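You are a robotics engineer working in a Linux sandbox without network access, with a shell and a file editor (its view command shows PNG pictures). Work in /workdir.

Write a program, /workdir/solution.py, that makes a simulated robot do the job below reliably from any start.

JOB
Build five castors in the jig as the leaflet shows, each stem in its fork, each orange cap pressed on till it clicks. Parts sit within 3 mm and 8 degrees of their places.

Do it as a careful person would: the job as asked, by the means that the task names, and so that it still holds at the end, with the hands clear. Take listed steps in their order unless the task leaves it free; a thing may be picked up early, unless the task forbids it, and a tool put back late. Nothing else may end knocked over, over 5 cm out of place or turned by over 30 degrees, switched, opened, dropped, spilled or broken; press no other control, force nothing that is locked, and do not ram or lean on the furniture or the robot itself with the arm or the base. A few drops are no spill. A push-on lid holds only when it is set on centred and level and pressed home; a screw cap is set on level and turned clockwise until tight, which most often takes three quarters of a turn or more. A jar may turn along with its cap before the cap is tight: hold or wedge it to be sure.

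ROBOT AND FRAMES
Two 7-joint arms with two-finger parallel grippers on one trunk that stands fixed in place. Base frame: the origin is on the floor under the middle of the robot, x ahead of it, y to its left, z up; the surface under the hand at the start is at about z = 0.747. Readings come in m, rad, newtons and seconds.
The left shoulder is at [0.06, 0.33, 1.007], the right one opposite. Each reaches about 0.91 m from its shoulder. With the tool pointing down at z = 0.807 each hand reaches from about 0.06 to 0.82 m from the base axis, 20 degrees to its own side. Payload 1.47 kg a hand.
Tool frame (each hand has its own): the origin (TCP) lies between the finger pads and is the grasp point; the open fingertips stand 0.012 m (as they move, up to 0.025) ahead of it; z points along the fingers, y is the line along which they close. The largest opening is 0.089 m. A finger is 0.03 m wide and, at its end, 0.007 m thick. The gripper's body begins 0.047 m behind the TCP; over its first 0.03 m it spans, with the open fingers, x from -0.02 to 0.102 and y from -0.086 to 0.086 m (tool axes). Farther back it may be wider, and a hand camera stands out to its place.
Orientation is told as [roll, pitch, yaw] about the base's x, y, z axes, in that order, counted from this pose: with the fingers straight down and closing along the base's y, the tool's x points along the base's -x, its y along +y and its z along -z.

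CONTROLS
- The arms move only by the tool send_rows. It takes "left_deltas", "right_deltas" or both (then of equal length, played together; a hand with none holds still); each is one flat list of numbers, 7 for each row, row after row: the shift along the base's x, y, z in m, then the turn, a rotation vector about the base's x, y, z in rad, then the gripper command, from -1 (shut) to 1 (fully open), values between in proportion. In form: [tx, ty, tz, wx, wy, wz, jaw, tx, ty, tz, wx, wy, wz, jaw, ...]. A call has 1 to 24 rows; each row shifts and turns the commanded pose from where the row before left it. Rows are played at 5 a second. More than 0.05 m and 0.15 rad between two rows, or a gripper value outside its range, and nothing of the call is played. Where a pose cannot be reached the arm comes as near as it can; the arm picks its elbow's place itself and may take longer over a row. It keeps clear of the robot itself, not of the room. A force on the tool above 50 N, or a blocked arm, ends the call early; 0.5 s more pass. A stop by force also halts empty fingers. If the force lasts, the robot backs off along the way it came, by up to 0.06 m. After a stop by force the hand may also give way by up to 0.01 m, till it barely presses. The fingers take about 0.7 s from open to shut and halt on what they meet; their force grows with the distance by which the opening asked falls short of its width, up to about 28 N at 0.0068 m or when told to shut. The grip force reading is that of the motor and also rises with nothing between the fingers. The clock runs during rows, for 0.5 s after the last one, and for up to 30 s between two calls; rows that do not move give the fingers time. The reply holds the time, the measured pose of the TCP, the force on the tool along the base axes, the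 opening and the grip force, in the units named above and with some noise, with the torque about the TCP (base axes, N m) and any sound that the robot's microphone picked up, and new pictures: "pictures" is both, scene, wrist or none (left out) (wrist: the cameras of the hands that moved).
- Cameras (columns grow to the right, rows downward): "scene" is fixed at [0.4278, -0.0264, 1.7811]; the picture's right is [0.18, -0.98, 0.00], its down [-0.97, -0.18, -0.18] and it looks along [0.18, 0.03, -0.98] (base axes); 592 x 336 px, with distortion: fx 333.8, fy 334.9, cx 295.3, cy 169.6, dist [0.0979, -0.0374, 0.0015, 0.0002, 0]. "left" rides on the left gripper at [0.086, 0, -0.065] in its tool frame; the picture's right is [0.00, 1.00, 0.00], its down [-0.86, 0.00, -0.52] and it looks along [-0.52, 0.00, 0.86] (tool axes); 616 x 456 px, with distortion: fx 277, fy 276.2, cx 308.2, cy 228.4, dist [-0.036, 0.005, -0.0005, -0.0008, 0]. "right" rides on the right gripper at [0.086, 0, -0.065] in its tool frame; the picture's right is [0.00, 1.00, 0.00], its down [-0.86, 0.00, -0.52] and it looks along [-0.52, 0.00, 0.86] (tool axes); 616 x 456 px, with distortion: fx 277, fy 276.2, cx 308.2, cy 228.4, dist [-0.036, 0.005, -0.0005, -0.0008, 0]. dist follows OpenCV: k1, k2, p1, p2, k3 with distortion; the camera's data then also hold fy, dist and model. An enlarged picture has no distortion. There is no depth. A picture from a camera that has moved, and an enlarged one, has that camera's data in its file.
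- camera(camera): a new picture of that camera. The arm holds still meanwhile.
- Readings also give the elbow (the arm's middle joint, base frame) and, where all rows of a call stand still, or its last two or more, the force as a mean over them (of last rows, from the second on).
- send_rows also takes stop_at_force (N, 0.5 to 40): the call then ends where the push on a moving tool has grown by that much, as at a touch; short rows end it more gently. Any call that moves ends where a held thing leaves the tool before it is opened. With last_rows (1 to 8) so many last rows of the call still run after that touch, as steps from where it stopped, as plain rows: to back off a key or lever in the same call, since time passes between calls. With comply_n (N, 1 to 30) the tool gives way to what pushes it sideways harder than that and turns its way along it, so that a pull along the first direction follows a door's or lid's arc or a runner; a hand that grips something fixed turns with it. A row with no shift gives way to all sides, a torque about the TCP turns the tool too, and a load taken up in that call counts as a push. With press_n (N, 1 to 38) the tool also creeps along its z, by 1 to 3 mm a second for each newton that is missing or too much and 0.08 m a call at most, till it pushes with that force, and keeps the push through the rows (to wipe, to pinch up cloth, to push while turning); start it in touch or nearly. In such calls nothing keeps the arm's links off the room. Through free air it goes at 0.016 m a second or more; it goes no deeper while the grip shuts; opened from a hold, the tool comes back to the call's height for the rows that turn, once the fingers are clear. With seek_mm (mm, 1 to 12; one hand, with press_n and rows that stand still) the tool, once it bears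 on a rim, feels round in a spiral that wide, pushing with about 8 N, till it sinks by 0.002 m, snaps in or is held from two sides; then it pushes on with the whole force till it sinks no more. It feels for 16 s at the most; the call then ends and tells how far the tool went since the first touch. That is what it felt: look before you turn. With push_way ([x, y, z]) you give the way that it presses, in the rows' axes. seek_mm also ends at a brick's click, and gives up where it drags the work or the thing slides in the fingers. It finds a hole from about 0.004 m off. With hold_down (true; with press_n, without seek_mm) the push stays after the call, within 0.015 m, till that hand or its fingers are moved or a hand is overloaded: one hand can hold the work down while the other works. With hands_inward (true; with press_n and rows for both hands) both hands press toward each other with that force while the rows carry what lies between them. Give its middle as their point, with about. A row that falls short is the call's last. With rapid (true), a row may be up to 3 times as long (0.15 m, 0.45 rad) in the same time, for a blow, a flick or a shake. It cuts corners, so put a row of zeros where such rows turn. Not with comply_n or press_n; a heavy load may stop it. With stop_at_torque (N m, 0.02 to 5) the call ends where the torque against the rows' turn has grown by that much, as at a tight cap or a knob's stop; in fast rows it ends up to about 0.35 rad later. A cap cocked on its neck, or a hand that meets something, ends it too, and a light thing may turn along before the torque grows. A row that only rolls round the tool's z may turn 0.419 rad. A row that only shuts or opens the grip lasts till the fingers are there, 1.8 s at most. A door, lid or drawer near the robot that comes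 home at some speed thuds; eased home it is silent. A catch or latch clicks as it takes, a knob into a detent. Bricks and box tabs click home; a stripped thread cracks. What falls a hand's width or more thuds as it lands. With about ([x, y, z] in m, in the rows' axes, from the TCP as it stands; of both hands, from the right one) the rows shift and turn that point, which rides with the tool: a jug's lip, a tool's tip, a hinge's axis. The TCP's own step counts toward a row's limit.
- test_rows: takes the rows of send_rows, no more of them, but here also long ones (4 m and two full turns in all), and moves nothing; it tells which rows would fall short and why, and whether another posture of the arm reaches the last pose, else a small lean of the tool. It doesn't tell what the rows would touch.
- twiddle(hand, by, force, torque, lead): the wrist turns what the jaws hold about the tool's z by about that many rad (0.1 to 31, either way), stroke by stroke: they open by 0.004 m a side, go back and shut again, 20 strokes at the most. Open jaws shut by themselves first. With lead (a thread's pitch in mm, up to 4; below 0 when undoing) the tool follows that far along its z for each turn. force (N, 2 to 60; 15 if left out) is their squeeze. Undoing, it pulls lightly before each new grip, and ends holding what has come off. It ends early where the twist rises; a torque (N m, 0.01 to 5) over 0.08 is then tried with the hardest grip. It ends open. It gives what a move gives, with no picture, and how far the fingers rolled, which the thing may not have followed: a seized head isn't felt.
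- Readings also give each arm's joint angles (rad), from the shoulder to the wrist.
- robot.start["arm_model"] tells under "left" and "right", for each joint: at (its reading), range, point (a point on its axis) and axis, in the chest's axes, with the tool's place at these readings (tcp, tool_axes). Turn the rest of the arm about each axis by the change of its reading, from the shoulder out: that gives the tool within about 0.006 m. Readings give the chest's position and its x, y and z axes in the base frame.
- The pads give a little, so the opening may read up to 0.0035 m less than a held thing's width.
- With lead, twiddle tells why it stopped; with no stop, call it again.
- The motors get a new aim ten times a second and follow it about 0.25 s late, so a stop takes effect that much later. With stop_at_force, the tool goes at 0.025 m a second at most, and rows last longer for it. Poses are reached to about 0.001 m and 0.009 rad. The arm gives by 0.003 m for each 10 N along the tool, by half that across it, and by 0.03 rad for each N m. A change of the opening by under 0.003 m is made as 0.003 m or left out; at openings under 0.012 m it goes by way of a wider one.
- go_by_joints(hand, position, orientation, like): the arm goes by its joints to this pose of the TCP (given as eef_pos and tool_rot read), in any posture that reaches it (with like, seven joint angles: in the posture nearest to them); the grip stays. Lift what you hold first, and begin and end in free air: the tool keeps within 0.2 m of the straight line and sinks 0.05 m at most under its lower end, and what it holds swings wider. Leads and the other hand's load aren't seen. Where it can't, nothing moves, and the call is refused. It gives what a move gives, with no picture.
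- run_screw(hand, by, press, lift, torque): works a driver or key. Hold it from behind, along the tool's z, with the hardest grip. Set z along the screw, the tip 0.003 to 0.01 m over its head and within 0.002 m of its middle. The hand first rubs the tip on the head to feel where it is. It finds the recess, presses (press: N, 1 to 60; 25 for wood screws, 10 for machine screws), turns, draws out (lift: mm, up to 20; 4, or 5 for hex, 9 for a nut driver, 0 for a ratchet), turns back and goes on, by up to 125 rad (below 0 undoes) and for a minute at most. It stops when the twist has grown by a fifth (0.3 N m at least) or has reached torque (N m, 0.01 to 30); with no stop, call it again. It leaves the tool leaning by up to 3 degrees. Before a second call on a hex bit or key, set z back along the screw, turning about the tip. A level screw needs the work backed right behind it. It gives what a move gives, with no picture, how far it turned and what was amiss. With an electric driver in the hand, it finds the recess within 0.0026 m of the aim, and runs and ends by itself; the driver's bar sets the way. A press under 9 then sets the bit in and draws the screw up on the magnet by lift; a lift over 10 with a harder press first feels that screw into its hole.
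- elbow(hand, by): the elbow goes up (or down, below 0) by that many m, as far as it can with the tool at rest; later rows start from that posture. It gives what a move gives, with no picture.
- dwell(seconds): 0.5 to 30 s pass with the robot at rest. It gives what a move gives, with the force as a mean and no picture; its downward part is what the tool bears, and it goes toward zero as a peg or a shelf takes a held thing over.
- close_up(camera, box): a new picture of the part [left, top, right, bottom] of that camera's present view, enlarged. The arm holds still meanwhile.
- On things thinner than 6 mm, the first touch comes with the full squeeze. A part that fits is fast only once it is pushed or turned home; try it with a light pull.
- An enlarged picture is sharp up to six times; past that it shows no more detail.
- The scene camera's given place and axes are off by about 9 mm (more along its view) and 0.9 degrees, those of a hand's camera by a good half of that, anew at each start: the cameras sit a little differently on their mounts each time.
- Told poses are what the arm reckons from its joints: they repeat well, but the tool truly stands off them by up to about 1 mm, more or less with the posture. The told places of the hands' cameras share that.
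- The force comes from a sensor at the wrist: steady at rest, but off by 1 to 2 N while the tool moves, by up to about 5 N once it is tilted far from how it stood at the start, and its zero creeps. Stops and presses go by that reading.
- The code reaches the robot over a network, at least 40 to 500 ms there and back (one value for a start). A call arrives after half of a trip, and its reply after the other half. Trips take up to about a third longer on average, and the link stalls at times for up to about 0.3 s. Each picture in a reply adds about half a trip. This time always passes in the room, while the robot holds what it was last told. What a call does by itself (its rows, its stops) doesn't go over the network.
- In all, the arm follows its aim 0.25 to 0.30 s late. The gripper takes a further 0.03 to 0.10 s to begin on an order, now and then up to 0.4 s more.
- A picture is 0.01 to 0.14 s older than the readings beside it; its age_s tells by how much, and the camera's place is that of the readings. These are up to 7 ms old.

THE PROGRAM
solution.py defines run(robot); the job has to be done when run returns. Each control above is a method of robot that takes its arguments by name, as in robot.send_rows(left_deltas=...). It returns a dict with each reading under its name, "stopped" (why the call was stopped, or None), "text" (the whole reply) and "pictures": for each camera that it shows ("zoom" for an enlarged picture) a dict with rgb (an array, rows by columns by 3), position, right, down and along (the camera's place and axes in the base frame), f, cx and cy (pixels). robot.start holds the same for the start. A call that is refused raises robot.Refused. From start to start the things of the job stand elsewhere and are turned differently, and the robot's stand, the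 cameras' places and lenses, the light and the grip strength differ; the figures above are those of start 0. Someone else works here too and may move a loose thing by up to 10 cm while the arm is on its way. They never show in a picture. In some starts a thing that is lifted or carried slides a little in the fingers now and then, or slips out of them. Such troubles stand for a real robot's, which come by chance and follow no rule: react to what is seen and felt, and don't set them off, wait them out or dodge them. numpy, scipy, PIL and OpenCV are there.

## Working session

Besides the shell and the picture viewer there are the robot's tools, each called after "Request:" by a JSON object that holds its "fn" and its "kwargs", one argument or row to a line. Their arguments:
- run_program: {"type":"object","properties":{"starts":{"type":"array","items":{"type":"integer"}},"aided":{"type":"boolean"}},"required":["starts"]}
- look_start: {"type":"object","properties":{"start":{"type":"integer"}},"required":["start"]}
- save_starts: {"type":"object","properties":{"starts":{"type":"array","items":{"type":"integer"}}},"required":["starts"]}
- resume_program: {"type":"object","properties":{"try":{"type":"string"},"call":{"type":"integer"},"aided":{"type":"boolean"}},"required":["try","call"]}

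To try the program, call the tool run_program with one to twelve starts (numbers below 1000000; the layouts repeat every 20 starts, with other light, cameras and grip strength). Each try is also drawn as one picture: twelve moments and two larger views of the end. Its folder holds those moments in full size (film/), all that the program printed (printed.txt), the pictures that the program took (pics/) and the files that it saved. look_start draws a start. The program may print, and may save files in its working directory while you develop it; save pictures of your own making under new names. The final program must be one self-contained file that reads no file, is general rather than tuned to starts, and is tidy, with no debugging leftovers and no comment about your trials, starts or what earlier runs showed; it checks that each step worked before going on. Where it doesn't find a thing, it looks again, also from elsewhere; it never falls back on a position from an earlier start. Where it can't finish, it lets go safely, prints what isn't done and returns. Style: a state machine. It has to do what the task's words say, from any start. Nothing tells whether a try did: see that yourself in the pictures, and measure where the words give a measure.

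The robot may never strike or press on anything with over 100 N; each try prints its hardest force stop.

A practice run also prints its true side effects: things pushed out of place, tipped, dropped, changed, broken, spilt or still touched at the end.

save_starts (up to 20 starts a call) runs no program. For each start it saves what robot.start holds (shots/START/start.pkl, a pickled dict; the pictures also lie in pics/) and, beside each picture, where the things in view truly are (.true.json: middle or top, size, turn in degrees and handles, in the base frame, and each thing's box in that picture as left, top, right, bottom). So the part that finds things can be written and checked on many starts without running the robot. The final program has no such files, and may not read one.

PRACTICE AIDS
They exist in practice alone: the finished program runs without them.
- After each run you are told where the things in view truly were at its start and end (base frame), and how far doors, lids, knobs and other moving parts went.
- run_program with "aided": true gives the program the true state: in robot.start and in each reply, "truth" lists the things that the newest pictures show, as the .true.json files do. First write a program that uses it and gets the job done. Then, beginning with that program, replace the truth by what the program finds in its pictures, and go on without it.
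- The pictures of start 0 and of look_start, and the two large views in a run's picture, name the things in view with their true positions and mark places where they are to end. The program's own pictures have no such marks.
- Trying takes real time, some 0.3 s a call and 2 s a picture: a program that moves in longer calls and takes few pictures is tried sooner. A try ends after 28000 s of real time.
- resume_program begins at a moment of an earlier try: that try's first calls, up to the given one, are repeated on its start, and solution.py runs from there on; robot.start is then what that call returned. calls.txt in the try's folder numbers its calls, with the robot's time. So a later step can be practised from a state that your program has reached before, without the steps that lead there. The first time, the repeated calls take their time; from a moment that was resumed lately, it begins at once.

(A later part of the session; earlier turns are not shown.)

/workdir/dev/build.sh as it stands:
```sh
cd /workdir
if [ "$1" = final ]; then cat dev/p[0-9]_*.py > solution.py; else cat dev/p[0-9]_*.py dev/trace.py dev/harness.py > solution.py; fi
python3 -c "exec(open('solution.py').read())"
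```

```bash
cd /workdir; cat dev/p1_geometry.py
```

```text
"""Builds five twin-wheel castors in the jig, in the order of the leaflet:
axle wheels into the rings, bodies on the axles, plain wheels, then the caps."""
import math
from dataclasses import dataclass
from enum import Enum, auto
from functools import lru_cache, partial

import cv2
import numpy as np
from scipy import ndimage
from scipy.optimize import least_squares
from scipy.spatial import ConvexHull, KDTree
from scipy.spatial.transform import Rotation

# ---------------------------------------------------------------------------
# Geometry
# ---------------------------------------------------------------------------

MM = 0.001
UP = np.array([0.0, 0.0, 1.0])
TOOL_DOWN = np.diag([-1.0, 1.0, -1.0])


def turn(vector):
    return Rotation.from_rotvec(vector).as_matrix()


def wrap(angle, period=2 * math.pi):
    return (angle + period / 2) % period - period / 2


def distance(a, b):
    """How far two points lie apart as seen from above."""
    return np.linalg.norm(np.subtract(a, b)[..., :2], axis=-1)


def angle_between(a, b):
    return math.acos(np.clip(a @ b, -1, 1))


def heading(angle):
    return np.array([math.cos(angle), math.sin(angle), 0.0])


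def tool_axes(yaw, lean):
    """The tool turned about the vertical, its fingers leaning away from the camera."""
    return turn(UP * yaw) @ turn([0, -lean, 0]) @ TOOL_DOWN


def slope(tool):
    return angle_between(tool.R[:, 2], -UP)


@dataclass(eq=False)
class Pose:
    p: np.ndarray
    R: np.ndarray

    @staticmethod
    def level(p, yaw=0.0):
        return Pose(np.array(p, float), turn(UP * yaw))

    def __call__(self, points):
        return np.asarray(points) @ self.R.T + self.p

    def __matmul__(self, other):
        return Pose(self(other.p), self.R @ other.R)

    def inverse(self):
        return Pose(-self.R.T @ self.p, self.R.T)

    def moved(self, twist):
        """Shifted by twist[:3] and turned about its own origin by twist[3:]."""
        return Pose(self.p + twist[:3], turn(twist[3:]) @ self.R)

    def twist_to(self, other):
        return np.r_[other.p - self.p, Rotation.from_matrix(other.R @ self.R.T).as_rotvec()]

    def raised(self, height):
        return Pose(self.p + UP * height, self.R)

    def stepped(self, x=0.0, y=0.0, z=0.0):
        """Shifted along its own axes."""
        return Pose(self([x, y, z]), self.R)

    @property
    def yaw(self):
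        return math.atan2(self.R[1, 0] - self.R[0, 1], self.R[0, 0] + self.R[1, 1])

    @property
    def tilt(self):
        return angle_between(self.R[:, 2], UP)


# ---------------------------------------------------------------------------
# Shapes of the parts (mm; origin in the middle of the part, z along the axle)
# ---------------------------------------------------------------------------

GREY, BLUE, ORANGE = range(3)


@dataclass(eq=False)
class Outline:
    """A convex solid, or a loop on a face; sign tells whether its inside is higher
    (1) or lower (-1) in the picture's channel than its outside, or either (0)."""
    points: np.ndarray
    channel: int = GREY
    sign: int = -1
    face: np.ndarray = None
    hole: bool = False


def loop(radius, z, count=40, start=0.0, end=360.0):
    a = np.radians(np.linspace(start, end, count, endpoint=end - start < 360))
    return np.stack([radius * np.cos(a), radius * np.sin(a), np.full(count, z)], 1) * MM


def lathe(*profile):
    return np.vstack([loop(radius, z) for radius, z in profile])


def along_stem(*profile):
    return lathe(*profile)[:, [2, 0, 1]] + STEM_OFFSET


def prism(corners, half):
    rim = np.vstack(np.linspace(corners, np.roll(corners, 1, 0), 3, endpoint=False))
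    return np.array([(x, y, z) for x, y in rim for z in (-half, half)]) * MM


def arc(radii, half, start, end):
    return np.vstack([loop(r, z, 5, start, end) for r in radii for z in (-half, half)])


STEM_OFFSET = np.array([0, -17.8, 0]) * MM

TYRE = Outline(lathe((23.3, -8), (24.7, -6.5), (25, 0), (24.7, 6.5), (23.3, 8)), sign=0)
WHEEL_FACES = [Outline(loop(21.4, 8), face=UP), Outline(loop(21.4, -8), face=-UP)]
AXLE = Outline(lathe((4, 8), (4, 48.4), (3.4, 49)), sign=0)
PLAIN_WHEEL_SHAPE = [TYRE, *WHEEL_FACES]
AXLE_WHEEL_SHAPE = [TYRE, AXLE, *WHEEL_FACES]
BODY_SHAPE = [
    Outline(lathe((21.8, -5.5), (21.8, 5.5))),
    Outline(lathe((7, -8.4), (7, 8.4))),
    Outline(prism([(0, -21.9), (19.4, -24.8), (30, -24.5), (30, -7), (27, -3), (0, 0)], 5.4)),
    Outline(along_stem((4, 16), (8.1, 20), (8.1, 40))),
    Outline(along_stem((5.5, 40), (5.5, 61), (4, 62.5)), sign=0),
    *(Outline(arc((27, 29.3), 16.6, a, a + 21.6)) for a in (-8.6, 13, 34.5, 56)),
    Outline(np.vstack([arc((27,), 5.5, -8.6, 77.6), arc((0,), 5.5, 0, 0)])),
]
CAP_SHAPE = [Outline(lathe((11, -5.3), (11, 2.5), (8.85, 4.8)), ORANGE, 1)]
RING_SHAPE = [Outline(lathe((29.5, 0), (29.5, 5.6)), BLUE, 1),
              *(Outline(loop(r, z), BLUE, -1, UP, hole=True) for r, z in ((25.4, 0), (25.4, 3.7), (27.2, 5.6)))]
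FORK_SHAPE = [Outline(prism([(46.5, -29.5), (54.5, -29.5), (54.5, -6.5), (46.5, -6.5)], 14.5) + UP * 0.0145, BLUE, 1)]
PEG_SHAPE = [Outline(lathe((7, -19), (7, -8))), Outline(lathe((3.3, -8), (3.3, 6))),
             Outline(prism([(46, -25), (54, -25), (54, -11), (46, -11)], 6.5) - UP * 0.012)]

# The jig's frame lies on its plate, amid the five rings, with x along the stems.
RINGS = np.array([(-42, -85, 0), (-42, 0, 0), (-42, 85, 0), (63, -42.5, 0), (63, 42.5, 0)]) * MM
TABLE, BOARDS = -0.012, -0.004
SLABS = np.array([(-77, -127, 131, 127, 0), (-87, 149, 300, 298, -4), (-87, -298, 300, -149, -4)]) * MM


def headroom(jig, points, margin=0.0):
    """How high points lie over the table, or over the plate or a board if they are within margin of it."""
    local, ground = jig.inverse()(points), TABLE
    for slab in SLABS:
        over = ((local[..., :2] > slab[:2] - margin) & (local[..., :2] < slab[2:4] + margin)).all(-1)
        ground = np.where(over, slab[4], ground)
    return local[..., 2] - ground


def points_of(shape):
    return np.vstack([outline.points for outline in shape])


def surface_of(shape):
    """Points all along the edges of a shape's solids."""
    facets = np.vstack([o.points[ConvexHull(o.points).simplices] for o in shape if o.face is None])
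    points = np.linspace(facets, np.roll(facets, 1, 1), 12).reshape(-1, 3)
    return points[np.unique(np.round(points / 0.0015), axis=0, return_index=True)[1]]


# ---------------------------------------------------------------------------
# The gripper, and the ways in which it can hold each part
# ---------------------------------------------------------------------------

ALL_YAWS = np.radians(np.arange(0, 360, 7.5))
ROOM = 0.0005  # between the gripper's boxes, which are drawn amply, and other things
LEANS = (0, 0.08, 0.16, -0.16, 0.22, 0.28, -0.28, 0.34, 0.42, 0.5)


def fingertip(gap):
    """How far the fingertips stand ahead of the TCP; they swing on 55 mm links."""
    return math.sqrt(0.055 ** 2 - (gap / 2 - 0.0089) ** 2) - 0.030


def gripper_boxes(gap):
    """Lowest and highest corners, in the tool's frame, of the camera, the wrist, the palm and the fingers."""
    tip, pad = fingertip(gap), gap / 2
    boxes = [((0.024, -0.045, -0.1), (0.102, 0.045, -0.047)), ((-0.055, -0.055, -0.25), (0.055, 0.055, -0.1)),
             ((-0.03, -0.09, -0.1), (0.024, 0.09, -0.045))]
    for side in (-1, 1):
        for inner, outer, back, front in ((0, 0.008, 0.045, 0), (0, 0.016, 0.045, 0.014), (0.002, 0.045, 0.09, 0.036)):
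            boxes.append(((-0.0155, side * (pad + inner), tip - back), (0.0155, side * (pad + outer), tip - front)))
    return np.sort(np.array(boxes), axis=1)


@lru_cache
def gripper_points(gap, count=6):
    """A grid of points in each of the gripper's boxes."""
    shares = np.stack(np.meshgrid(*[np.linspace(0, 1, count)] * 3), -1).reshape(-1, 3)
    return np.vstack([low + shares * (high - low) for low, high in gripper_boxes(gap)])


@dataclass(eq=False)
class Grip:
    tool: Pose  # in the part's frame
    width: float
    opening: float
    risk: float = 0.0
    least_room: float = ROOM

    @property
    def slant(self):
        """The angle between the fingers and the axle."""
        return math.pi - self.tool.tilt

    def altered(self, aside=0.0, back=0.0, slack=1.0, least_room=ROOM):
        """The same grip set aside, less deep, less widely opened or closer to other things."""
        opening = min(self.opening, self.width + slack)
        risk = 40 * abs(aside) + 200 * back + 30 * (self.opening - opening)
        return Grip(self.tool.stepped(x=aside, z=-back), self.width, opening, self.risk + risk, least_room)


def grips_from_end(contact, depth, width, opening, yaws=ALL_YAWS, leans=LEANS, flip=0.0, aside=0.0):
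    """Grips along the axle, with the fingertips reaching past the point of contact by depth.
    Leaning fingers are set aside by so much, which brings their lower corners nearer to it."""
    grips = []
    for lean in leans:
        for yaw in np.multiply(yaws, math.cos(flip)):
            tool = Pose(contact, turn([flip, 0, 0]) @ tool_axes(yaw, lean))
            ahead = depth - (0.013 - aside) * abs(lean) - fingertip(width)
            grips.append(Grip(tool.stepped(x=-aside * np.sign(lean), z=ahead), width, opening))
    return grips


def grips_from_side(contact, depth, width, opening, across, ways, asides=(0,)):
    """Grips that close across one direction, with the fingers pointing more or less one of the ways."""
    tools = [Pose(contact, np.array([np.cross(across, way), across, way]).T @ turn([0, lean, 0]) @ turn(UP * roll))
             for way in ways for roll in (0, math.pi) for lean in np.arange(-0.75, 0.8, 0.25)]
    return [Grip(tool.stepped(x=aside, z=depth - fingertip(width)), width, opening)
            for tool in tools for aside in asides]


def grips_around(contact, depth, width, opening, axis=UP, asides=(0,)):
    """Grips across a cylinder, from all around it."""
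    ways = [turn(axis * roll) @ [0, 1, 0] for roll in ALL_YAWS]
    return [grip for way in ways
            for grip in grips_from_side(contact, depth, width, opening, np.cross(axis, way), [way], asides)]


@dataclass(eq=False)
class Kind:
    """A sort of part, and how it is handled."""
    name: str
    shape: list
    rest: float          # height of its origin over the board
    seated: float        # the same over the jig's plate, once it is in place
    travel: float        # how far it slides into its place
    grips: list          # those with which it can be set in
    rescue_grips: list   # those for when it has fallen over
    doubt: float = 0.55  # the share of its edges that something else may well show
    round: bool = True

    def __post_init__(self):
        self.surface = surface_of(self.shape)
        self.rescue_grips = [grip for grip in self.rescue_grips if self.bites(grip)]

    def bites(self, grip):
        """Whether both pads meet the part, and nothing wider lies between the fingers."""
        x, y, z = grip.tool.inverse()(self.surface).T
        depth = fingertip(grip.width) - z
        between, on_pads = (np.abs(x) < 0.016) & (depth > -0.001), (np.abs(x) < 0.013) & (depth > 0.0015)
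        return on_pads.any() and np.ptp(y[on_pads]) > grip.width - 0.0015 and np.ptp(y[between]) < grip.width + 0.002


ORIGIN = np.zeros(3)
COMPASS = [heading(quarter * math.pi / 2) for quarter in range(4)]
HOOD = heading(0.61)
HUB_AND_HOOD = HOOD * 0.0037, 0.0065, 0.051, 0.066
ACROSS_HOOD = grips_from_end(*HUB_AND_HOOD, np.radians([125, 135, 145, -55, -45, -65]))
HOOD_YAWS = np.radians(np.r_[105:170:10, -75:-10:10])
ON_EDGE = (grips_around(ORIGIN, 0.007, 0.050, 0.064)
           + grips_from_side(ORIGIN, -0.008, 0.016, 0.032, UP, COMPASS))
AXLE_WHEEL = Kind('axle wheel', AXLE_WHEEL_SHAPE, rest=0.008, seated=0.008, travel=0.006,
                  grips=grips_from_end(UP * 0.035, 0.015, 0.008, 0.034),
                  rescue_grips=ON_EDGE + grips_around(UP * 0.035, 0.005, 0.008, 0.024)
                  + grips_from_end(ORIGIN, 0.004, 0.050, 0.064, flip=math.pi))
BODY = Kind('body', BODY_SHAPE, rest=0.019, seated=0.025, travel=0.041, doubt=0.5, round=False,
            grips=ACROSS_HOOD + [grip.altered(back=0.004) for grip in ACROSS_HOOD],
            rescue_grips=grips_from_end(*HUB_AND_HOOD, HOOD_YAWS)
            + grips_from_end(*HUB_AND_HOOD, HOOD_YAWS, flip=math.pi)
            + grips_around(STEM_OFFSET + [0.058, 0, 0], 0.005, 0.011, 0.024, axis=heading(0))
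            + grips_around(STEM_OFFSET + [0.066, 0, 0], 0.005, 0.011, 0.022, axis=heading(0))
            + grips_from_side(HOOD * 0.028, 0.009, 0.033, 0.046, UP, [-HOOD])
            + grips_from_side(ORIGIN, 0.004, 0.017, 0.032, UP, [HOOD]))
PLAIN_WHEEL = Kind('plain wheel', PLAIN_WHEEL_SHAPE, rest=0.008, seated=0.042, travel=0.023,
                   grips=grips_from_end(ORIGIN, 0.006, 0.050, 0.062), rescue_grips=ON_EDGE)
CAP = Kind('cap', CAP_SHAPE, rest=0.0053, seated=0.0555, travel=0.007, doubt=0.45,
           grips=grips_from_end(ORIGIN, 0.0038, 0.022, 0.036, aside=0.008),
           rescue_grips=grips_around(ORIGIN, 0.003, 0.022, 0.036, asides=(-0.011, 0, 0.011))
           + grips_from_side(ORIGIN, -0.003, 0.010, 0.022, UP, COMPASS)
           + grips_from_end(ORIGIN, -0.0016, 0.022, 0.036, leans=[0], flip=math.pi))
LEAFLET = (AXLE_WHEEL, BODY, PLAIN_WHEEL, CAP)


@dataclass(eq=False)
class Part:
    kind: Kind
    pose: Pose
    support: float = 1.0  # the share of its edges that the pictures showed

    @property
    def likely(self):
        return self.support > self.kind.doubt

    @property
    def points(self):
        return self.pose(points_of(self.kind.shape))

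    @property
    def figure(self):
        return self.kind.shape, self.pose
```

```bash
cd /workdir; cat dev/p6_job.py
```

```text
# ---------------------------------------------------------------------------
# The job
# ---------------------------------------------------------------------------

CALIBRATION_VIEWS = ((0.7, 0, 0.26), (0.7, 0.4, 0.21), (0.9, 0, 0.17), (2.1, 0.35, 0.22), (2.1, -0.3, 0.22),
                     (3.5, 0, 0.2))
# Places in the jig's frame; those that come in pairs are given for the left.
BOARD_HALVES = np.array([(0.02, 0.22, 0), (0.2, 0.22, 0)])
SEARCH_SPOTS = [np.array([x, y, 0]) for x in (-0.16, 0.02, 0.2) for y in (-0.22, 0, 0.22)]
FREE_SPOTS = [np.array([-0.17, y, 0]) for y in (0.04, -0.04, -0.12, 0.12)]
MEETING_POINT = np.array([-0.13, 0.02, 0.17])
STATION = np.array([0.31, 0.35])

SAFE_HEIGHT = 0.073
TOUCH = 5
MOST_SETBACKS = 25


class State(Enum):
    PREPARE = auto()
    CALIBRATE = auto()
    CHOOSE = auto()
    SEARCH = auto()
    INSPECT = auto()
    APPROACH = auto()
    GRIP = auto()
    HAND_OVER = auto()
    PUT_DOWN = auto()
    CARRY = auto()
    INSERT = auto()
    RELEASE = auto()
    PRESS = auto()
    FINISH = auto()
    DONE = auto()


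class Job:
    """The state machine: each state is a method that returns the next state."""

    def __init__(self, robot):
        self.robot = robot
        self.arms = [Arm(robot, 'right'), Arm(robot, 'left')]
        self.jig = None
        self.built = [0] * len(RINGS)  # how many parts each castor has
        self.loose = []                # the parts that are known to lie about
        self.pegs = []                 # the poses of the holders on which the bodies come
        self.snags = []                # points at which the fingers met something unforeseen
        self.unsearched = []           # places to look over when a part is missing
        self.suspects = []             # spots to look at closely then
        self.cleared = []              # spots where that showed nothing
        self.silent = []               # castors whose cap was pressed without a click
        self.setbacks = 0
        self.part = self.seat = self.hold = None  # the part in work, its castor and the grip on it
        self.held = None               # its pose in the tool's frame
        self.first_sight = None        # the same, as the camera showed it when it was taken
        self.attempts = 0
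        self.place = None

    def run(self):
        state = State.PREPARE
        while state is not State.DONE:
            state = getattr(self, state.name.lower())()

    # What is known

    @property
    def wanted(self):
        return LEAFLET[min(self.built)]

    @property
    def open_seats(self):
        return [seat for seat, count in enumerate(self.built) if count == min(self.built)]

    @property
    def level(self):
        return self.arm.jig.p[2] + BOARDS

    def seated(self, seat, kind):
        return Part(kind, self.arm.jig @ Pose.level(RINGS[seat] + UP * kind.seated))

    def stack(self, seat):
        return [self.seated(seat, kind) for kind in LEAFLET[:self.built[seat]]]

    def parts(self, but=None):
        seated = [part for seat in range(len(RINGS)) for part in self.stack(seat)]
        return [part for part in self.loose + seated if part is not but]

    def figures(self):
        """The shapes and poses of all that is known to stand on the table."""
        forks = [(FORK_SHAPE, self.arm.jig @ Pose.level(ring)) for ring in RINGS]
        return [part.figure for part in self.parts()] + forks + [(PEG_SHAPE, peg) for peg in self.pegs]

    def obstacles(self, part):
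        rings = [self.arm.jig(RING_SHAPE[0].points + ring) for ring in RINGS]
        things = [pose(points_of(shape)) for shape, pose in self.figures()
                  if (shape, pose) != part.figure]
        return np.vstack(rings + things + self.snags)

    def note(self, part):
        self.loose = [old for old in self.loose if np.linalg.norm(old.pose.p - part.pose.p) > 0.018] + [part]

    def note_snag(self, tool):
        gap = self.hold.opening
        self.snags += [tool([0, side * (gap / 2 + 0.004), fingertip(gap) - 0.002]) for side in (-1, 1)]

    def forget(self, part):
        self.loose = [other for other in self.loose if other is not part]

    def on_jig(self, point):
        return distance(self.jig(RINGS), point).min() < 0.07

    def seat_of(self, part):
        """The castor in which a part sits as it should, if any."""
        for seat in self.open_seats:
            goal = self.seated(seat, part.kind).pose
            turned = 0 if part.kind.round else abs(wrap(part.pose.yaw - goal.yaw))
            height, tilt = (0.005, 0.6) if part.kind is CAP else (0.003, 0.07)
            if (distance(part.pose.p, goal.p) < 0.003 and abs(part.pose.p[2] - goal.p[2]) < height
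                    and part.pose.tilt < tilt and turned < 0.07):
                return seat
        return None

    def plan_search(self, point):
        places = [point] + sorted((self.jig(spot) for spot in SEARCH_SPOTS), key=lambda spot: distance(spot, point))
        self.unsearched = [(place, way, least) for way, least in ((0.24, 0.11), (0.19, 0.06)) for place in places]
        self.suspects, self.cleared = [], []

    def setback(self, what, point, look_closely=False):
        """Gives up the part in work for now; it is to be found anew about the point."""
        print(f'{self.part.kind.name}: {what}')
        self.setbacks += 1
        self.forget(self.part)
        self.held = None
        self.plan_search(point)
        if look_closely:
            self.suspects.append(point)
        return State.CHOOSE

    def lost(self):
        self.arm.set_fingers(self.hold.opening)
        return self.setback('it slipped out of the fingers', self.arm.tool.p)

    def completed(self):
        kind = self.wanted
        self.built[self.seat] += 1
        if min(self.built) > LEAFLET.index(kind):
            fellows = [part.pose.p for part in self.loose if LEAFLET.index(part.kind) == min(self.built)]
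            self.plan_search(np.mean(fellows or [self.jig.p], 0))
        return State.CHOOSE

    # Moving about

    def lowest(self, tool):
        """The height of the lowest point of the gripper and of what it holds."""
        points = gripper_points(0.02 if self.held is None else self.hold.width, 2)
        if self.held is not None:
            points = np.vstack([points, Part(self.part.kind, self.held).points])
        return tool(points)[:, 2].min()

    def above(self, tool):
        """The pose over this one in which the gripper, and what it holds, clears all parts."""
        safe = max([self.jig.p[2] + SAFE_HEIGHT] + [part.points[:, 2].max() + 0.012 for part in self.loose])
        return tool.raised(max(safe - self.lowest(tool), 0))

    def travel(self, target):
        """Goes to the pose over the target; from a bad posture, by way of the resting pose."""
        arm = self.arm

        def go():
            return arm.move(*arm.sweep(self.above(arm.tool), self.above(target)), settle=2)

        if not arm.wrist_flipped:
            arrived = go()
            if arm.stopped or (arrived and not arm.wrist_flipped):
                return arrived
        arm.move(self.above(arm.tool).raised(0.07))
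        arm.take_posture(arm.resting_pose())
        return go()

    def use(self, arm):
        if arm is not self.arm:
            self.travel(self.arm.resting_pose())
            self.arm = arm

    def look_at(self, point, way, count):
        """Pictures of a point, taken by the hand on its side."""
        side = point[1] - self.jig.p[1]
        if abs(side) > 0.1:
            self.use(self.arms[int(side > 0)])
        self.arm.opening = FULL_OPENING
        views = []
        for tool in self.arm.viewpoints(np.r_[point[:2], self.jig.p[2]], way, count):
            self.travel(tool)
            views.append(self.arm.look())
        return views

    def survey(self, point, way):
        """Notes the parts that stand on the boards about a point."""
        view, = self.look_at(point, way, 1)
        for part in find_parts(view, point, 0.14, self.level):
            fellows = [other.pose.p for other in self.parts() if other.kind is part.kind]
            expected = len(fellows) < len(RINGS) or distance(fellows, part.pose.p).min() < 0.018
            if expected and abs(headroom(self.arm.jig, part.pose.p) - part.kind.rest) < 0.002:
                self.note(part)
        return view

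    # The states

    def prepare(self):
        for arm in self.arms:
            arm.take_posture(arm.resting_pose())
        middle = np.array([0.55, 0, 0.75])
        self.jig = find_jig(View(self.robot.camera(camera='scene')['pictures']['scene']), middle, 0.3, [0.75])
        for aside in (0, -0.2, 0.2):
            if self.jig is None:
                point = middle + [0, aside, 0]
                self.arm.take_posture(self.arm.viewpoint(point, 0.7, 0, 0.35))
                self.jig = find_jig(self.arm.look(), point, 0.2, [0.75])
        return State.CALIBRATE if self.jig else State.FINISH

    def calibrate(self):
        """Finds out how a hand's camera sits, and where the jig stands for that arm."""
        arm = next(arm for arm in self.arms if arm.jig is None)
        self.use(arm)
        views = []
        for roll, lean, way in CALIBRATION_VIEWS:
            self.travel(arm.viewpoint(self.jig.p, roll + 0.3 * self.setbacks, lean, way))
            views.append(arm.look())
            if len(views) == 1:
                heights = self.jig.p[2] + np.arange(-0.03, 0.031, 0.01)
                self.jig = find_jig(views[0], self.jig.p, 0.06, heights) or self.jig
        mount, jig, share = calibrate(views, self.jig)
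        if share < 0.5:
            self.setbacks += 1
            return State.CALIBRATE if self.setbacks < 4 else State.FINISH
        arm.mount, arm.jig, self.jig = mount, jig, jig
        for half in jig(BOARD_HALVES * [1, arm.side, 1]):
            self.survey(half, 0.23)
        self.pegs = [part.pose for part in self.loose if part.kind is BODY]
        self.plan_search(jig.p)
        return State.CHOOSE if all(arm.jig for arm in self.arms) else State.CALIBRATE

    def choose(self):
        if min(self.built) == len(LEAFLET) or self.setbacks > MOST_SETBACKS:
            return State.FINISH
        parts = [part for part in self.loose if part.kind is self.wanted]
        search = State.INSPECT if self.suspects else State.SEARCH if self.unsearched else State.FINISH
        if len(parts) < len(self.open_seats) and search is not State.FINISH:
            return search
        parts.sort(key=lambda part: (not self.on_jig(part.pose.p), part.pose.p[0]))
        if any(self.plan(part) for part in parts):
            return State.APPROACH
        for part in parts:
            if all(distance(part.pose.p, spot) > 0.02 for spot in self.cleared):
                self.forget(part)
                self.suspects.insert(0, part.pose.p)
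                return State.INSPECT
        if self.snags:
            self.snags = []
            return State.CHOOSE
        return search

    def plan(self, part):
        """Settles on an arm, a castor and a grip for the part, if there are any."""
        for arm, seat, grip in self.ways_to_take(part):
            if grip:
                self.part, self.seat, self.hold = part, seat, grip
                self.use(arm)
                return True
        return False

    def ways_to_take(self, part):
        """First those that lead straight into a castor, then those that turn the part over or only free it."""
        kind, obstacles = part.kind, self.obstacles(part)
        arms = sorted(self.arms, key=lambda arm: distance(arm.shoulder, part.pose.p))
        seats = {arm: sorted(self.open_seats, key=lambda seat: arm.side * self.jig(RINGS[seat])[1]) for arm in arms}
        for arm in arms:
            for seat in seats[arm]:
                placing = partial(placing_effort, arm, self.seated(seat, kind), obstacles)
                yield arm, seat, best_grip(arm, part, kind.grips, obstacles, placing)
        for arm in arms:
            grips = kind.grips + kind.rescue_grips
            yield arm, seats[arm][0], best_grip(arm, part, grips, obstacles, partial(rescue_effort, kind))
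        for arm in arms:
            yield arm, seats[arm][0], best_grip(arm, part, tight_grips(part), obstacles, lambda grip: 0)

    def search(self):
        point, way, least = self.unsearched.pop(0)
        view = self.survey(point, way)
        spots = blobs(view, self.wanted, point, 0.16, self.level, self.figures() * (self.wanted is not CAP), least)
        spots = [spot for spot in spots if np.all(np.abs(self.jig.inverse()(spot)[:2]) < STATION)]
        spots += [ring for ring in self.jig(RINGS[self.open_seats]) if distance(ring, point) < 0.05]
        known = [part.pose.p for part in self.loose if part.kind is self.wanted]
        known += [part.pose.p for part in self.parts() if part.kind is self.wanted is CAP]
        self.suspects = [spot for spot in spots if all(distance(spot, other) > 0.02 for other in known + self.cleared)]
        return State.CHOOSE

    def inspect(self):
        """Looks at a spot from four sides for the missing part, however it may lie."""
        kind, spot = self.wanted, self.suspects.pop(0)
        self.cleared.append(spot)
        views, arm = self.look_at(spot, 0.2, 4), self.arm
        others = self.parts()
        found = locate(views, kind, spot, arm.jig, others)
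        found += [settle(views, kind, self.seated(seat, kind).pose, arm.jig, others)
                  for seat in self.open_seats if distance(self.jig(RINGS[seat]), spot) < 0.05]
        found = [part for part in found
                 if part.likely and all(np.linalg.norm(other.pose.p - part.pose.p) > 0.009 for other in others)]
        if found:
            self.part = max(found, key=lambda part: part.support)
            self.seat = self.seat_of(self.part)
            if self.seat is not None:
                return State.PRESS if kind is CAP else self.completed()
            self.note(self.part)
        return State.CHOOSE

    def approach(self):
        """Hovers over the part and takes its exact pose from two pictures."""
        arm, part = self.arm, self.part
        arm.opening = self.hold.opening
        hover = self.above(part.pose @ self.hold.tool)
        aside = max((hover.stepped(y=way) for way in (-0.05, 0.05)),
                    key=lambda tool: (arm.reaches(tool), -distance(tool.p, arm.tool.p)))
        views = []
        for tool in (arm.drawn_in(aside), hover):
            arrived = self.travel(tool)
            views.append(arm.look())
        if not arrived:
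            self.note_snag(part.pose @ self.hold.tool)
            return self.setback('the hand did not get there', part.pose.p)
        seen = examine(views, part, arm.jig, self.parts(but=part))
        if not seen.likely:
            return self.setback('it is not where it was', part.pose.p, look_closely=seen.support > 0.4)
        part.pose = seen.pose
        if taking_effort(arm, part, self.hold, self.obstacles(part)) < math.inf:
            return State.GRIP
        self.setbacks += 1
        return State.GRIP if self.plan(part) and self.arm is arm else State.CHOOSE

    def grip(self):
        arm, part = self.arm, self.part
        pick = part.pose @ self.hold.tool
        near = pick.stepped(z=-0.02)
        arm.opening = self.hold.opening
        if not arm.is_at(self.above(pick)):
            self.travel(near)
        arm.move(self.above(near), near, pick, step=0.005, stop_at_force=TOUCH)
        if np.linalg.norm(arm.tool.p - pick.p) > (0.0025 if part.kind is CAP else 0.004):
            self.note_snag(arm.tool)
            return self.setback('something is in the way', part.pose.p, look_closely=True)
        if not arm.shut_on(self.hold):
            arm.set_fingers(self.hold.opening)
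            self.note_snag(arm.tool)
            return self.setback('it is not between the fingers', part.pose.p, look_closely=True)
        self.forget(part)
        self.snags = []
        self.note_hold(part.pose)
        arm.move(arm.tool.raised(0.02), step=0.01)
        return State.CARRY if self.hold in part.kind.grips else State.HAND_OVER

    def note_hold(self, pose):
        """Notes how the fingers have taken the part, which lay at the pose before they shut."""
        kind, view = self.part.kind, self.arm.look_between_fingers()
        ways = [shift(pose.R[:, 0], 0.002), shift(pose.R[:, 1], 0.002)] + swivel(kind, pose, 0.1)
        self.held = view.tool.inverse() @ fit([view], kind.shape, pose, ways, widths=(10, 6, 4, 3)).pose
        self.first_sight = track(view, kind, self.held)
        self.attempts = 0

    def hand_over(self):
        """Turns a part the right way up by passing it to the other hand."""
        giver, kind = self.arm, self.part.kind
        taker = self.arms[giver is self.arms[0]]
        grips = taking_over(kind, self.held, self.hold.width) if self.hold.slant > FALLS_RIGHT else []
        point, pose = self.jig(MEETING_POINT), None
        options = meetings(giver, self.held, grips, point)
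        if not options:
            return State.PUT_DOWN
        self.travel(giver.upright(point + [0, giver.side * 0.05, 0], facing_roll(options[0][1] @ self.held.inverse())))
        taker.set_fingers(grips[0].opening)
        for grip, offered in options[:6]:
            if (giver.holds(self.hold) and giver.face_other_hand(offered @ self.held.inverse())
                    and taker.face_other_hand((offered @ grip.tool).stepped(x=-0.05, z=-0.06))):
                pose = self.take(taker, grip)
                break
        if not (giver.holds(self.hold) or pose):
            taker.take_posture(taker.resting_pose())
            return self.lost()
        leaver, keeper = (giver, taker) if pose else (taker, giver)
        leaver.set_fingers(self.hold.opening if pose else grip.opening)
        leaver.move(leaver.tool.stepped(z=-0.08), step=0.02)
        leaver.take_posture(leaver.resting_pose())
        if pose:
            self.arm, self.hold = taker, grip
            self.note_hold(pose)
        keeper.take_posture(keeper.resting_pose())
        return State.CARRY if pose else State.PUT_DOWN

    def take(self, taker, grip):
        """Grips the part that the other hand holds out, and gives its pose if that worked."""
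        kind, pose = self.part.kind, self.arm.tool @ self.held
        views = [taker.look()]
        taker.move((pose @ grip.tool).stepped(z=-0.04), step=0.02, settle=2)
        views.append(taker.look())
        seen = fit(views, kind.shape, pose, any_way(kind, pose, 0.002, 0.002 if kind is CAP else 0.05))
        pose = seen.pose if seen.support > 0.5 else pose
        taker.move((pose @ grip.tool).stepped(z=-0.03), step=0.01, settle=1)
        taker.move(pose @ grip.tool, step=0.003, stop_at_force=3)
        for _ in range(3):
            if taker.shut_on(grip):
                return pose
            if taker.gap < grip.width:
                break
            taker.set_fingers(grip.opening)
            taker.move(taker.tool.stepped(z=-0.0012), settle=1)
        return None

    def put_down(self):
        """Lays the part on the free table, as upright as the hand can hold it, to take it anew."""
        arm, opening, obstacles = self.arm, self.hold.opening + 0.01, self.obstacles(self.part)
        spots = [self.jig(spot * [1, -arm.side, 1]) for spot in FREE_SPOTS]
        axes = righting(self.part.kind, self.held, self.hold.width)
        for spot in sorted(spots, key=lambda spot: -min(distance(obstacles, spot).min(), 0.09)):
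            tools = [Pose.level(spot, yaw) @ Pose(-axes @ self.held.p, axes) for yaw in ALL_YAWS]
            tool = min((tool.raised(self.level - self.lowest(tool)) for tool in tools),
                       key=lambda tool: effort(arm, tool, opening, obstacles) - 3 * min(arm.stretch(tool), 0.58))
            if not arm.holds(self.hold) or self.travel(tool) or arm.is_at(self.above(tool), slack=4):
                break
        if arm.holds(self.hold):
            arm.move(arm.tool.raised(self.level - 0.02 - self.lowest(arm.tool)), step=0.005, stop_at_force=3)
        if not arm.holds(self.hold):
            return self.lost()
        arm.move(arm.tool.raised(0.002))
        arm.set_fingers(opening)
        spot = (arm.tool @ self.held).p
        arm.move(arm.tool.stepped(z=-0.04), step=0.01)
        return self.setback('laid down, to be taken anew', spot, look_closely=True)

    def carry(self):
        """Brings the part over its castor, and sees how it sits in the fingers and where the ring is."""
        arm, kind = self.arm, self.part.kind
        goal = self.seated(self.seat, kind)
        cost, tool = best_placing(arm, goal, self.held, self.hold.opening, self.obstacles(self.part))
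        arrived = arm.holds(self.hold) and cost < math.inf and self.attempts < 2 and self.travel(tool)
        if not arm.holds(self.hold):
            return self.lost()
        if not arrived:
            return State.PUT_DOWN
        self.attempts += 1
        view, before = arm.look_between_fingers(), self.first_sight
        now = track(view, kind, before.pose)
        if now.support < 0.8 * before.support:
            anew = track(view, kind, before.pose, search=True)
            now = anew if anew.support > now.support + 0.08 else now
        corners = [view.project(view.tool(part.points)) for part in (before, now)]
        if np.linalg.norm(corners[0] - corners[1], axis=1).mean() > 3:
            self.held, self.first_sight = now.pose @ before.pose.inverse() @ self.held, now
        carried = arm.tool @ self.held
        screens = [(kind.shape, carried)] + [part.figure for part in self.stack(self.seat)]
        ring = fit([arm.look()], RING_SHAPE, goal.pose.raised(-kind.seated), on_plane(0.0005), screens).pose
        yaw = carried.yaw if kind.round else ring.yaw
        self.place = Pose.level(ring.p + UP * kind.seated, yaw) @ self.held.inverse()
        return State.INSERT

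    def insert(self):
        """Lowers the part till it bears, and feels for the way on if that comes too early."""
        arm, kind, place = self.arm, self.part.kind, self.place
        entry = place.raised(kind.travel + 0.004)
        over = place.raised(max(arm.tool.p[2], entry.p[2]) - place.p[2])
        arm.clicked = False
        if arm.move(over, entry, step=0.005, settle=1, stop_at_force=TOUCH):
            arm.move(entry, place.raised(-0.006), step=0.0025, stop_at_force=TOUCH)
        for slack, feeling in ((0.002, {'comply_n': 1}), (0.003, {'comply_n': 1}), (0.0035, {'seek_mm': 2})):
            stuck = slack < arm.tool.p[2] - place.p[2] < kind.travel + 0.003
            if stuck and arm.holds(self.hold) and not (kind is CAP and arm.clicked):
                arm.send([STILL] * 3, press_n=7, push_way=[0, 0, -1], **feeling)
        if not arm.holds(self.hold):
            return self.lost()
        if -0.005 < arm.tool.p[2] - place.p[2] < 0.004:
            return State.RELEASE
        arm.move(self.above(arm.tool), step=0.01)
        return State.CARRY

    def release(self):
        arm, kind = self.arm, self.part.kind
        arm.set_fingers(self.hold.opening)
        self.held = None
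        self.travel(arm.tool)
        if kind is CAP and arm.clicked:
            return self.completed()
        goal = self.seated(self.seat, kind).pose
        if not settle([arm.look()], kind, goal, arm.jig, self.parts()).likely:
            return self.setback('it does not seem to sit right', goal.p, look_closely=True)
        return State.PRESS if kind is CAP else self.completed()

    def press(self):
        """Presses the cap home with the shut fingertips, harder each time, till it clicks."""
        arm = self.arm
        goal = self.seated(self.seat, CAP).pose
        top = Pose(goal.p + UP * (0.005 + fingertip(0)), tool_axes(arm.bearing(goal.p) + arm.roll(arm.tool), 0))
        arm.clicked = False
        self.travel(top)
        arm.set_fingers(0)
        arm.move(top.raised(0.005), step=0.005, stop_at_force=TOUCH)
        for force in (20, 30, 40):
            arm.move(top.raised(-0.022), step=0.0015, stop_at_force=force)
            if arm.clicked:
                return self.completed()
        if self.seat in self.silent:
            print(f'Not done: the cap of castor {self.seat + 1} is on, but has not clicked')
            return self.completed()
        self.silent.append(self.seat)
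        return self.setback('it has not clicked', goal.p, look_closely=True)

    def finish(self):
        if self.jig:
            self.travel(self.arm.resting_pose())
        for seat, count in enumerate(self.built):
            if count < len(LEAFLET):
                print(f'Not done: castor {seat + 1} lacks its', ', '.join(kind.name for kind in LEAFLET[count:]))
        return State.DONE


def run(robot):
    Job(robot).run()
```

```bash
cd /workdir; cat dev/p4_arm.py; cat dev/t56.py
```

```text
# ---------------------------------------------------------------------------
# The arms
# ---------------------------------------------------------------------------

FULL_OPENING = 0.0888
CAMERA = np.array([0.086, 0, -0.064])
STILL = np.zeros(6)


def angles_of(tool):
    return Rotation.from_matrix(tool.R @ TOOL_DOWN).as_euler('xyz')


def axes_of(angles):
    return Rotation.from_euler('xyz', angles).as_matrix() @ TOOL_DOWN


def facing_roll(tool):
    """The angle of the last joint with which a hand points at the other one in this pose."""
    return wrap(-math.atan2(tool.R[2, 0], tool.R[0, 0]) - 0.9)


class Arm:
    """One arm with its gripper and its camera."""

    def __init__(self, robot, hand):
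        self.robot, self.hand = robot, hand
        self.side = 1 if hand == 'left' else -1
        chest = Pose(np.array(robot.start['chest position']), np.array(robot.start['chest axes']).T)
        self.shoulder = chest(robot.start['arm_model'][hand]['point'][0])
        self.mount = np.zeros(6)  # how the camera sits off its told place
        self.jig = None           # where this arm finds the jig
        self.opening = FULL_OPENING
        self.clicked = False
        self.read(robot.start)

    def read(self, reply):
        self.tool = Pose(np.array(reply[self.hand + '_eef_pos']), axes_of(reply[self.hand + '_tool_rot']))
        self.gap = reply[self.hand + '_finger_gap']
        self.joints = reply[self.hand + '_joint angles']
        self.stopped = reply['stopped']
        self.clicked |= any(word in str(reply.get('heard')) for word in ('snap', 'click'))

    def bearing(self, point):
        return math.atan2(point[1] - self.shoulder[1], point[0] - self.shoulder[0])

    def roll(self, tool):
        """How far the wrist is turned from its stop, at which the camera faces the shoulder."""
        return (angles_of(tool)[2] - self.bearing(tool.p)) % (2 * math.pi)

    def stretch(self, tool):
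        """The distance from the shoulder to the wrist."""
        flange = tool.p - 0.2466 * tool.R[:, 2] - self.shoulder
        along = flange @ tool.R[:, 2]
        return math.hypot(math.sqrt(flange @ flange - along ** 2) - 0.076, along)

    def reaches(self, tool):
        return 0.25 < self.stretch(tool) < 0.641 and 0.25 < self.roll(tool) < 2 * math.pi - 0.25

    def drawn_in(self, tool):
        """The pose, moved toward the shoulder if it would stretch the arm."""
        for _ in range(4):
            tool = tool.moved(shift(heading(self.bearing(tool.p)), min(0.63 - self.stretch(tool), 0)))
        return tool

    @property
    def wrist_flipped(self):
        return abs(self.joints[4]) > 1.8 and self.joints[5] < 0

    def is_at(self, target, slack=1):
        off = self.tool.twist_to(target) / slack
        return np.linalg.norm(off[:3]) < 0.005 and np.linalg.norm(off[3:]) < 0.05

    def send(self, rows, **options):
        jaw = 2 * self.opening / FULL_OPENING - 1
        for first in range(0, len(rows), 24):
            deltas = [float(value) for row in rows[first:first + 24] for value in (*row, jaw)]
            self.read(self.robot.send_rows(**{self.hand + '_deltas': deltas}, pictures='none', **options))
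            if self.stopped:
                return False
        return True

    def move(self, *targets, step=0.04, settle=0, **options):
        """Goes through the poses in straight lines and tells whether it got to the last one."""
        rows = []
        for start, target in zip([self.tool, *targets], targets):
            twist = start.twist_to(target)
            count = math.ceil(max(np.linalg.norm(twist[:3]) / step, np.linalg.norm(twist[3:]) / 0.13, 1))
            rows += [twist / count] * count
        return self.send(rows + [STILL] * settle, **options) and self.is_at(targets[-1])

    def sweep(self, start, target):
        """Poses from start to target on the way round that keeps the wrist off its stop."""
        roll = math.pi + self.side * self.joints[6]
        roll += wrap(self.roll(start) - roll)
        yaw = self.roll(target) + self.bearing(target.p) - roll - self.bearing(start.p)
        rest = start.moved(spin(UP, yaw)).twist_to(target)
        shares = np.linspace(0, 1, 2 + int(abs(yaw) / 0.65))[1:-1]
        between = [self.drawn_in(start.moved(spin(UP, share * yaw)).moved(share * rest)) for share in shares]
        return [start, *between, target]

    def go_by_joints(self, tool, like):
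        try:
            self.read(self.robot.go_by_joints(hand=self.hand, position=tool.p.tolist(),
                                              orientation=angles_of(tool).tolist(), like=like))
        except self.robot.Refused:
            return False
        return self.is_at(tool)

    def take_posture(self, tool):
        """Goes to a pose in free air with the elbow up and the wrist clear of its stops."""
        like = [-self.side * self.bearing(tool.p), 0.2, 0, 1.9, 0, 1.2, self.side * (self.roll(tool) - math.pi)]
        return self.go_by_joints(tool, like) or self.swing_to(tool)

    def face_other_hand(self, tool):
        like = [0.2, 0.1, 0, 2.5, 1.6, 1.3, facing_roll(tool)]
        beside = self.upright(tool.p + [0, self.side * 0.12, 0.03], like[6])
        return self.go_by_joints(tool, like) or (self.swing_to(beside) and self.move(tool, settle=2))

    def swing_to(self, tool):
        """Brings the fingers down, however they point, and sweeps to the pose."""
        return self.move(*self.sweep(self.upright(self.tool.p, self.joints[6]), tool), settle=2)

    def set_fingers(self, opening):
        self.opening = opening
        return self.send([STILL])

    def shut_on(self, grip):
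        """Shuts the fingers step by step, as they could wedge on a slanting face."""
        for opening in np.arange(self.opening - 0.004, grip.width - 0.002, -0.004):
            if not self.set_fingers(opening):
                return False
        return self.set_fingers(0) and self.holds(grip)

    def holds(self, grip):
        return abs(self.gap - grip.width) < 0.0035

    def look(self):
        return View(self.robot.camera(camera=self.hand)['pictures'][self.hand], self.tool, self.gap, self.mount)

    def look_between_fingers(self):
        picture = self.robot.close_up(camera=self.hand, box=[168, 180, 448, 387])['pictures']['zoom']
        return View(picture, self.tool, self.gap, self.mount)

    def viewpoint(self, point, roll, lean, way):
        """The pose in which the camera has the point in the open, above the fingers."""
        yaw = self.bearing(point) + roll
        axes, slant = tool_axes(yaw, lean), 0.38 + lean
        camera = point + way * (math.cos(slant) * UP - math.sin(slant) * heading(yaw))
        return Pose(camera - axes @ CAMERA, axes)

    def viewpoints(self, point, way, count):
        """Poses within reach that show the point from above and then from sides far apart."""
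        options = [self.viewpoint(point, roll, lean, way)
                   for lean in (-0.25, 0, 0.2, 0.35, 0.5) for roll in (1.6, 1.0, 0.4, 2.4, 3.2, 4.0, 5.0, 5.8)]
        options = [tool for tool in options if self.reaches(tool)] or options[-6:-5]
        chosen = options[:1]
        while len(chosen) < count:
            chosen.append(max(options, key=lambda tool: min(
                distance(tool(CAMERA), other(CAMERA)) for other in chosen) - 0.4 * max(slope(tool), 0.25)))
        return chosen[:1] + sorted(chosen[1:], key=self.roll)

    def upright(self, point, last_joint):
        """The pose at the point with the fingers down and the last joint at about this angle."""
        return Pose(point, tool_axes(self.bearing(point) + math.pi + self.side * np.clip(last_joint, -2.6, 2.6), 0))

    def resting_pose(self):
        bearing = self.side * 0.35
        return Pose(self.shoulder + 0.48 * heading(bearing) - 0.03 * UP, tool_axes(bearing + 0.6, 0))
"""where on the built jig can a flat cap be taken? letters: the first family that has a clear grip"""
from jobat import *
things=[(K.shape,Pose.level(r+UP*K.seated)) for r in RINGS for K in LEAFLET]+[(S,Pose.level(r)) for r in RINGS for S in (FORK_SHAPE,RING_SHAPE)]
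H=np.zeros((600,600),np.float32)
for shape,pose in things:
    for o in shape:
        if o.face is None:
            P=pose(o.points)*1e3; m=np.zeros_like(H); cv2.fillConvexPoly(m,cv2.convexHull(np.round(P[:,1::-1]+300).astype(np.int32)),float(P[:,2].max())); H=np.maximum(H,m)
def surf(gap):
    out=[]
    for low,high in gripper_boxes(gap)[[0,2,3,4,5,6,7,8]]:
        n=np.ceil((high-low)/[0.004,0.004,0.008]).astype(int)+1; n=np.minimum(n,14)
        g=np.stack(np.meshgrid(*[np.linspace(a,b,k) for a,b,k in zip(low,high,n)]),-1).reshape(-1,3)
        out.append(g[((g==low)|(g==high))[:,:2].any(1)&(g[:,2]>high[2]-0.025)|(g[:,2]==high[2])])
    return np.vstack(out)
S=surf(0.029); rnd=np.random.default_rng(0)
def family(n,lean,side,aside=0.010):
    out=[]
    for _ in range(n):
        R=turn(UP*rnd.uniform(0,6.28))@turn([rnd.uniform(-side,side),0,0])@turn([0,rnd.uniform(-lean,lean),0])@TOOL_DOWN
        t=Pose(UP*0.0101,R).stepped(x=rnd.uniform(-aside,aside),z=rnd.uniform(0.003,0.005)-fingertip(0.022)); P=t(S)*1e3
        if P[:,2].min()>0: out.append(P[np.argsort(P[:,2])[:900]])
    return np.array(out,np.float32)
F=[('.',family(500,0,0)),('l',family(1500,0.5,0)),('s',family(2500,0.5,0.3)),('S',family(2500,0.6,0.55))]
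free=ndimage.distance_transform_edt(H==0)>10.5
for y in range(-110,31,5):
    line=''
    for x in range(-60,125,3):
        if not free[x+300,y+300]: line+='#' if H[x+300,y+300] else ' '; continue
        for c,P in F:
            if (H[(P[...,0]+x+300.5).astype(int),(P[...,1]+y+300.5).astype(int)]<P[...,2]).all(1).any(): break
        else: c='X'
        line+=c
    print('%4d'%y,line)
```

```bash
cd /workdir; sh dev/build.sh final; md5sum solution.py; cat dev/old6/p[0-9]_*.py | md5sum; cp solution.py dev/final_old6.py
```

```text
65192e69b563549c62778be34d3861b1  solution.py
65192e69b563549c62778be34d3861b1  -
```

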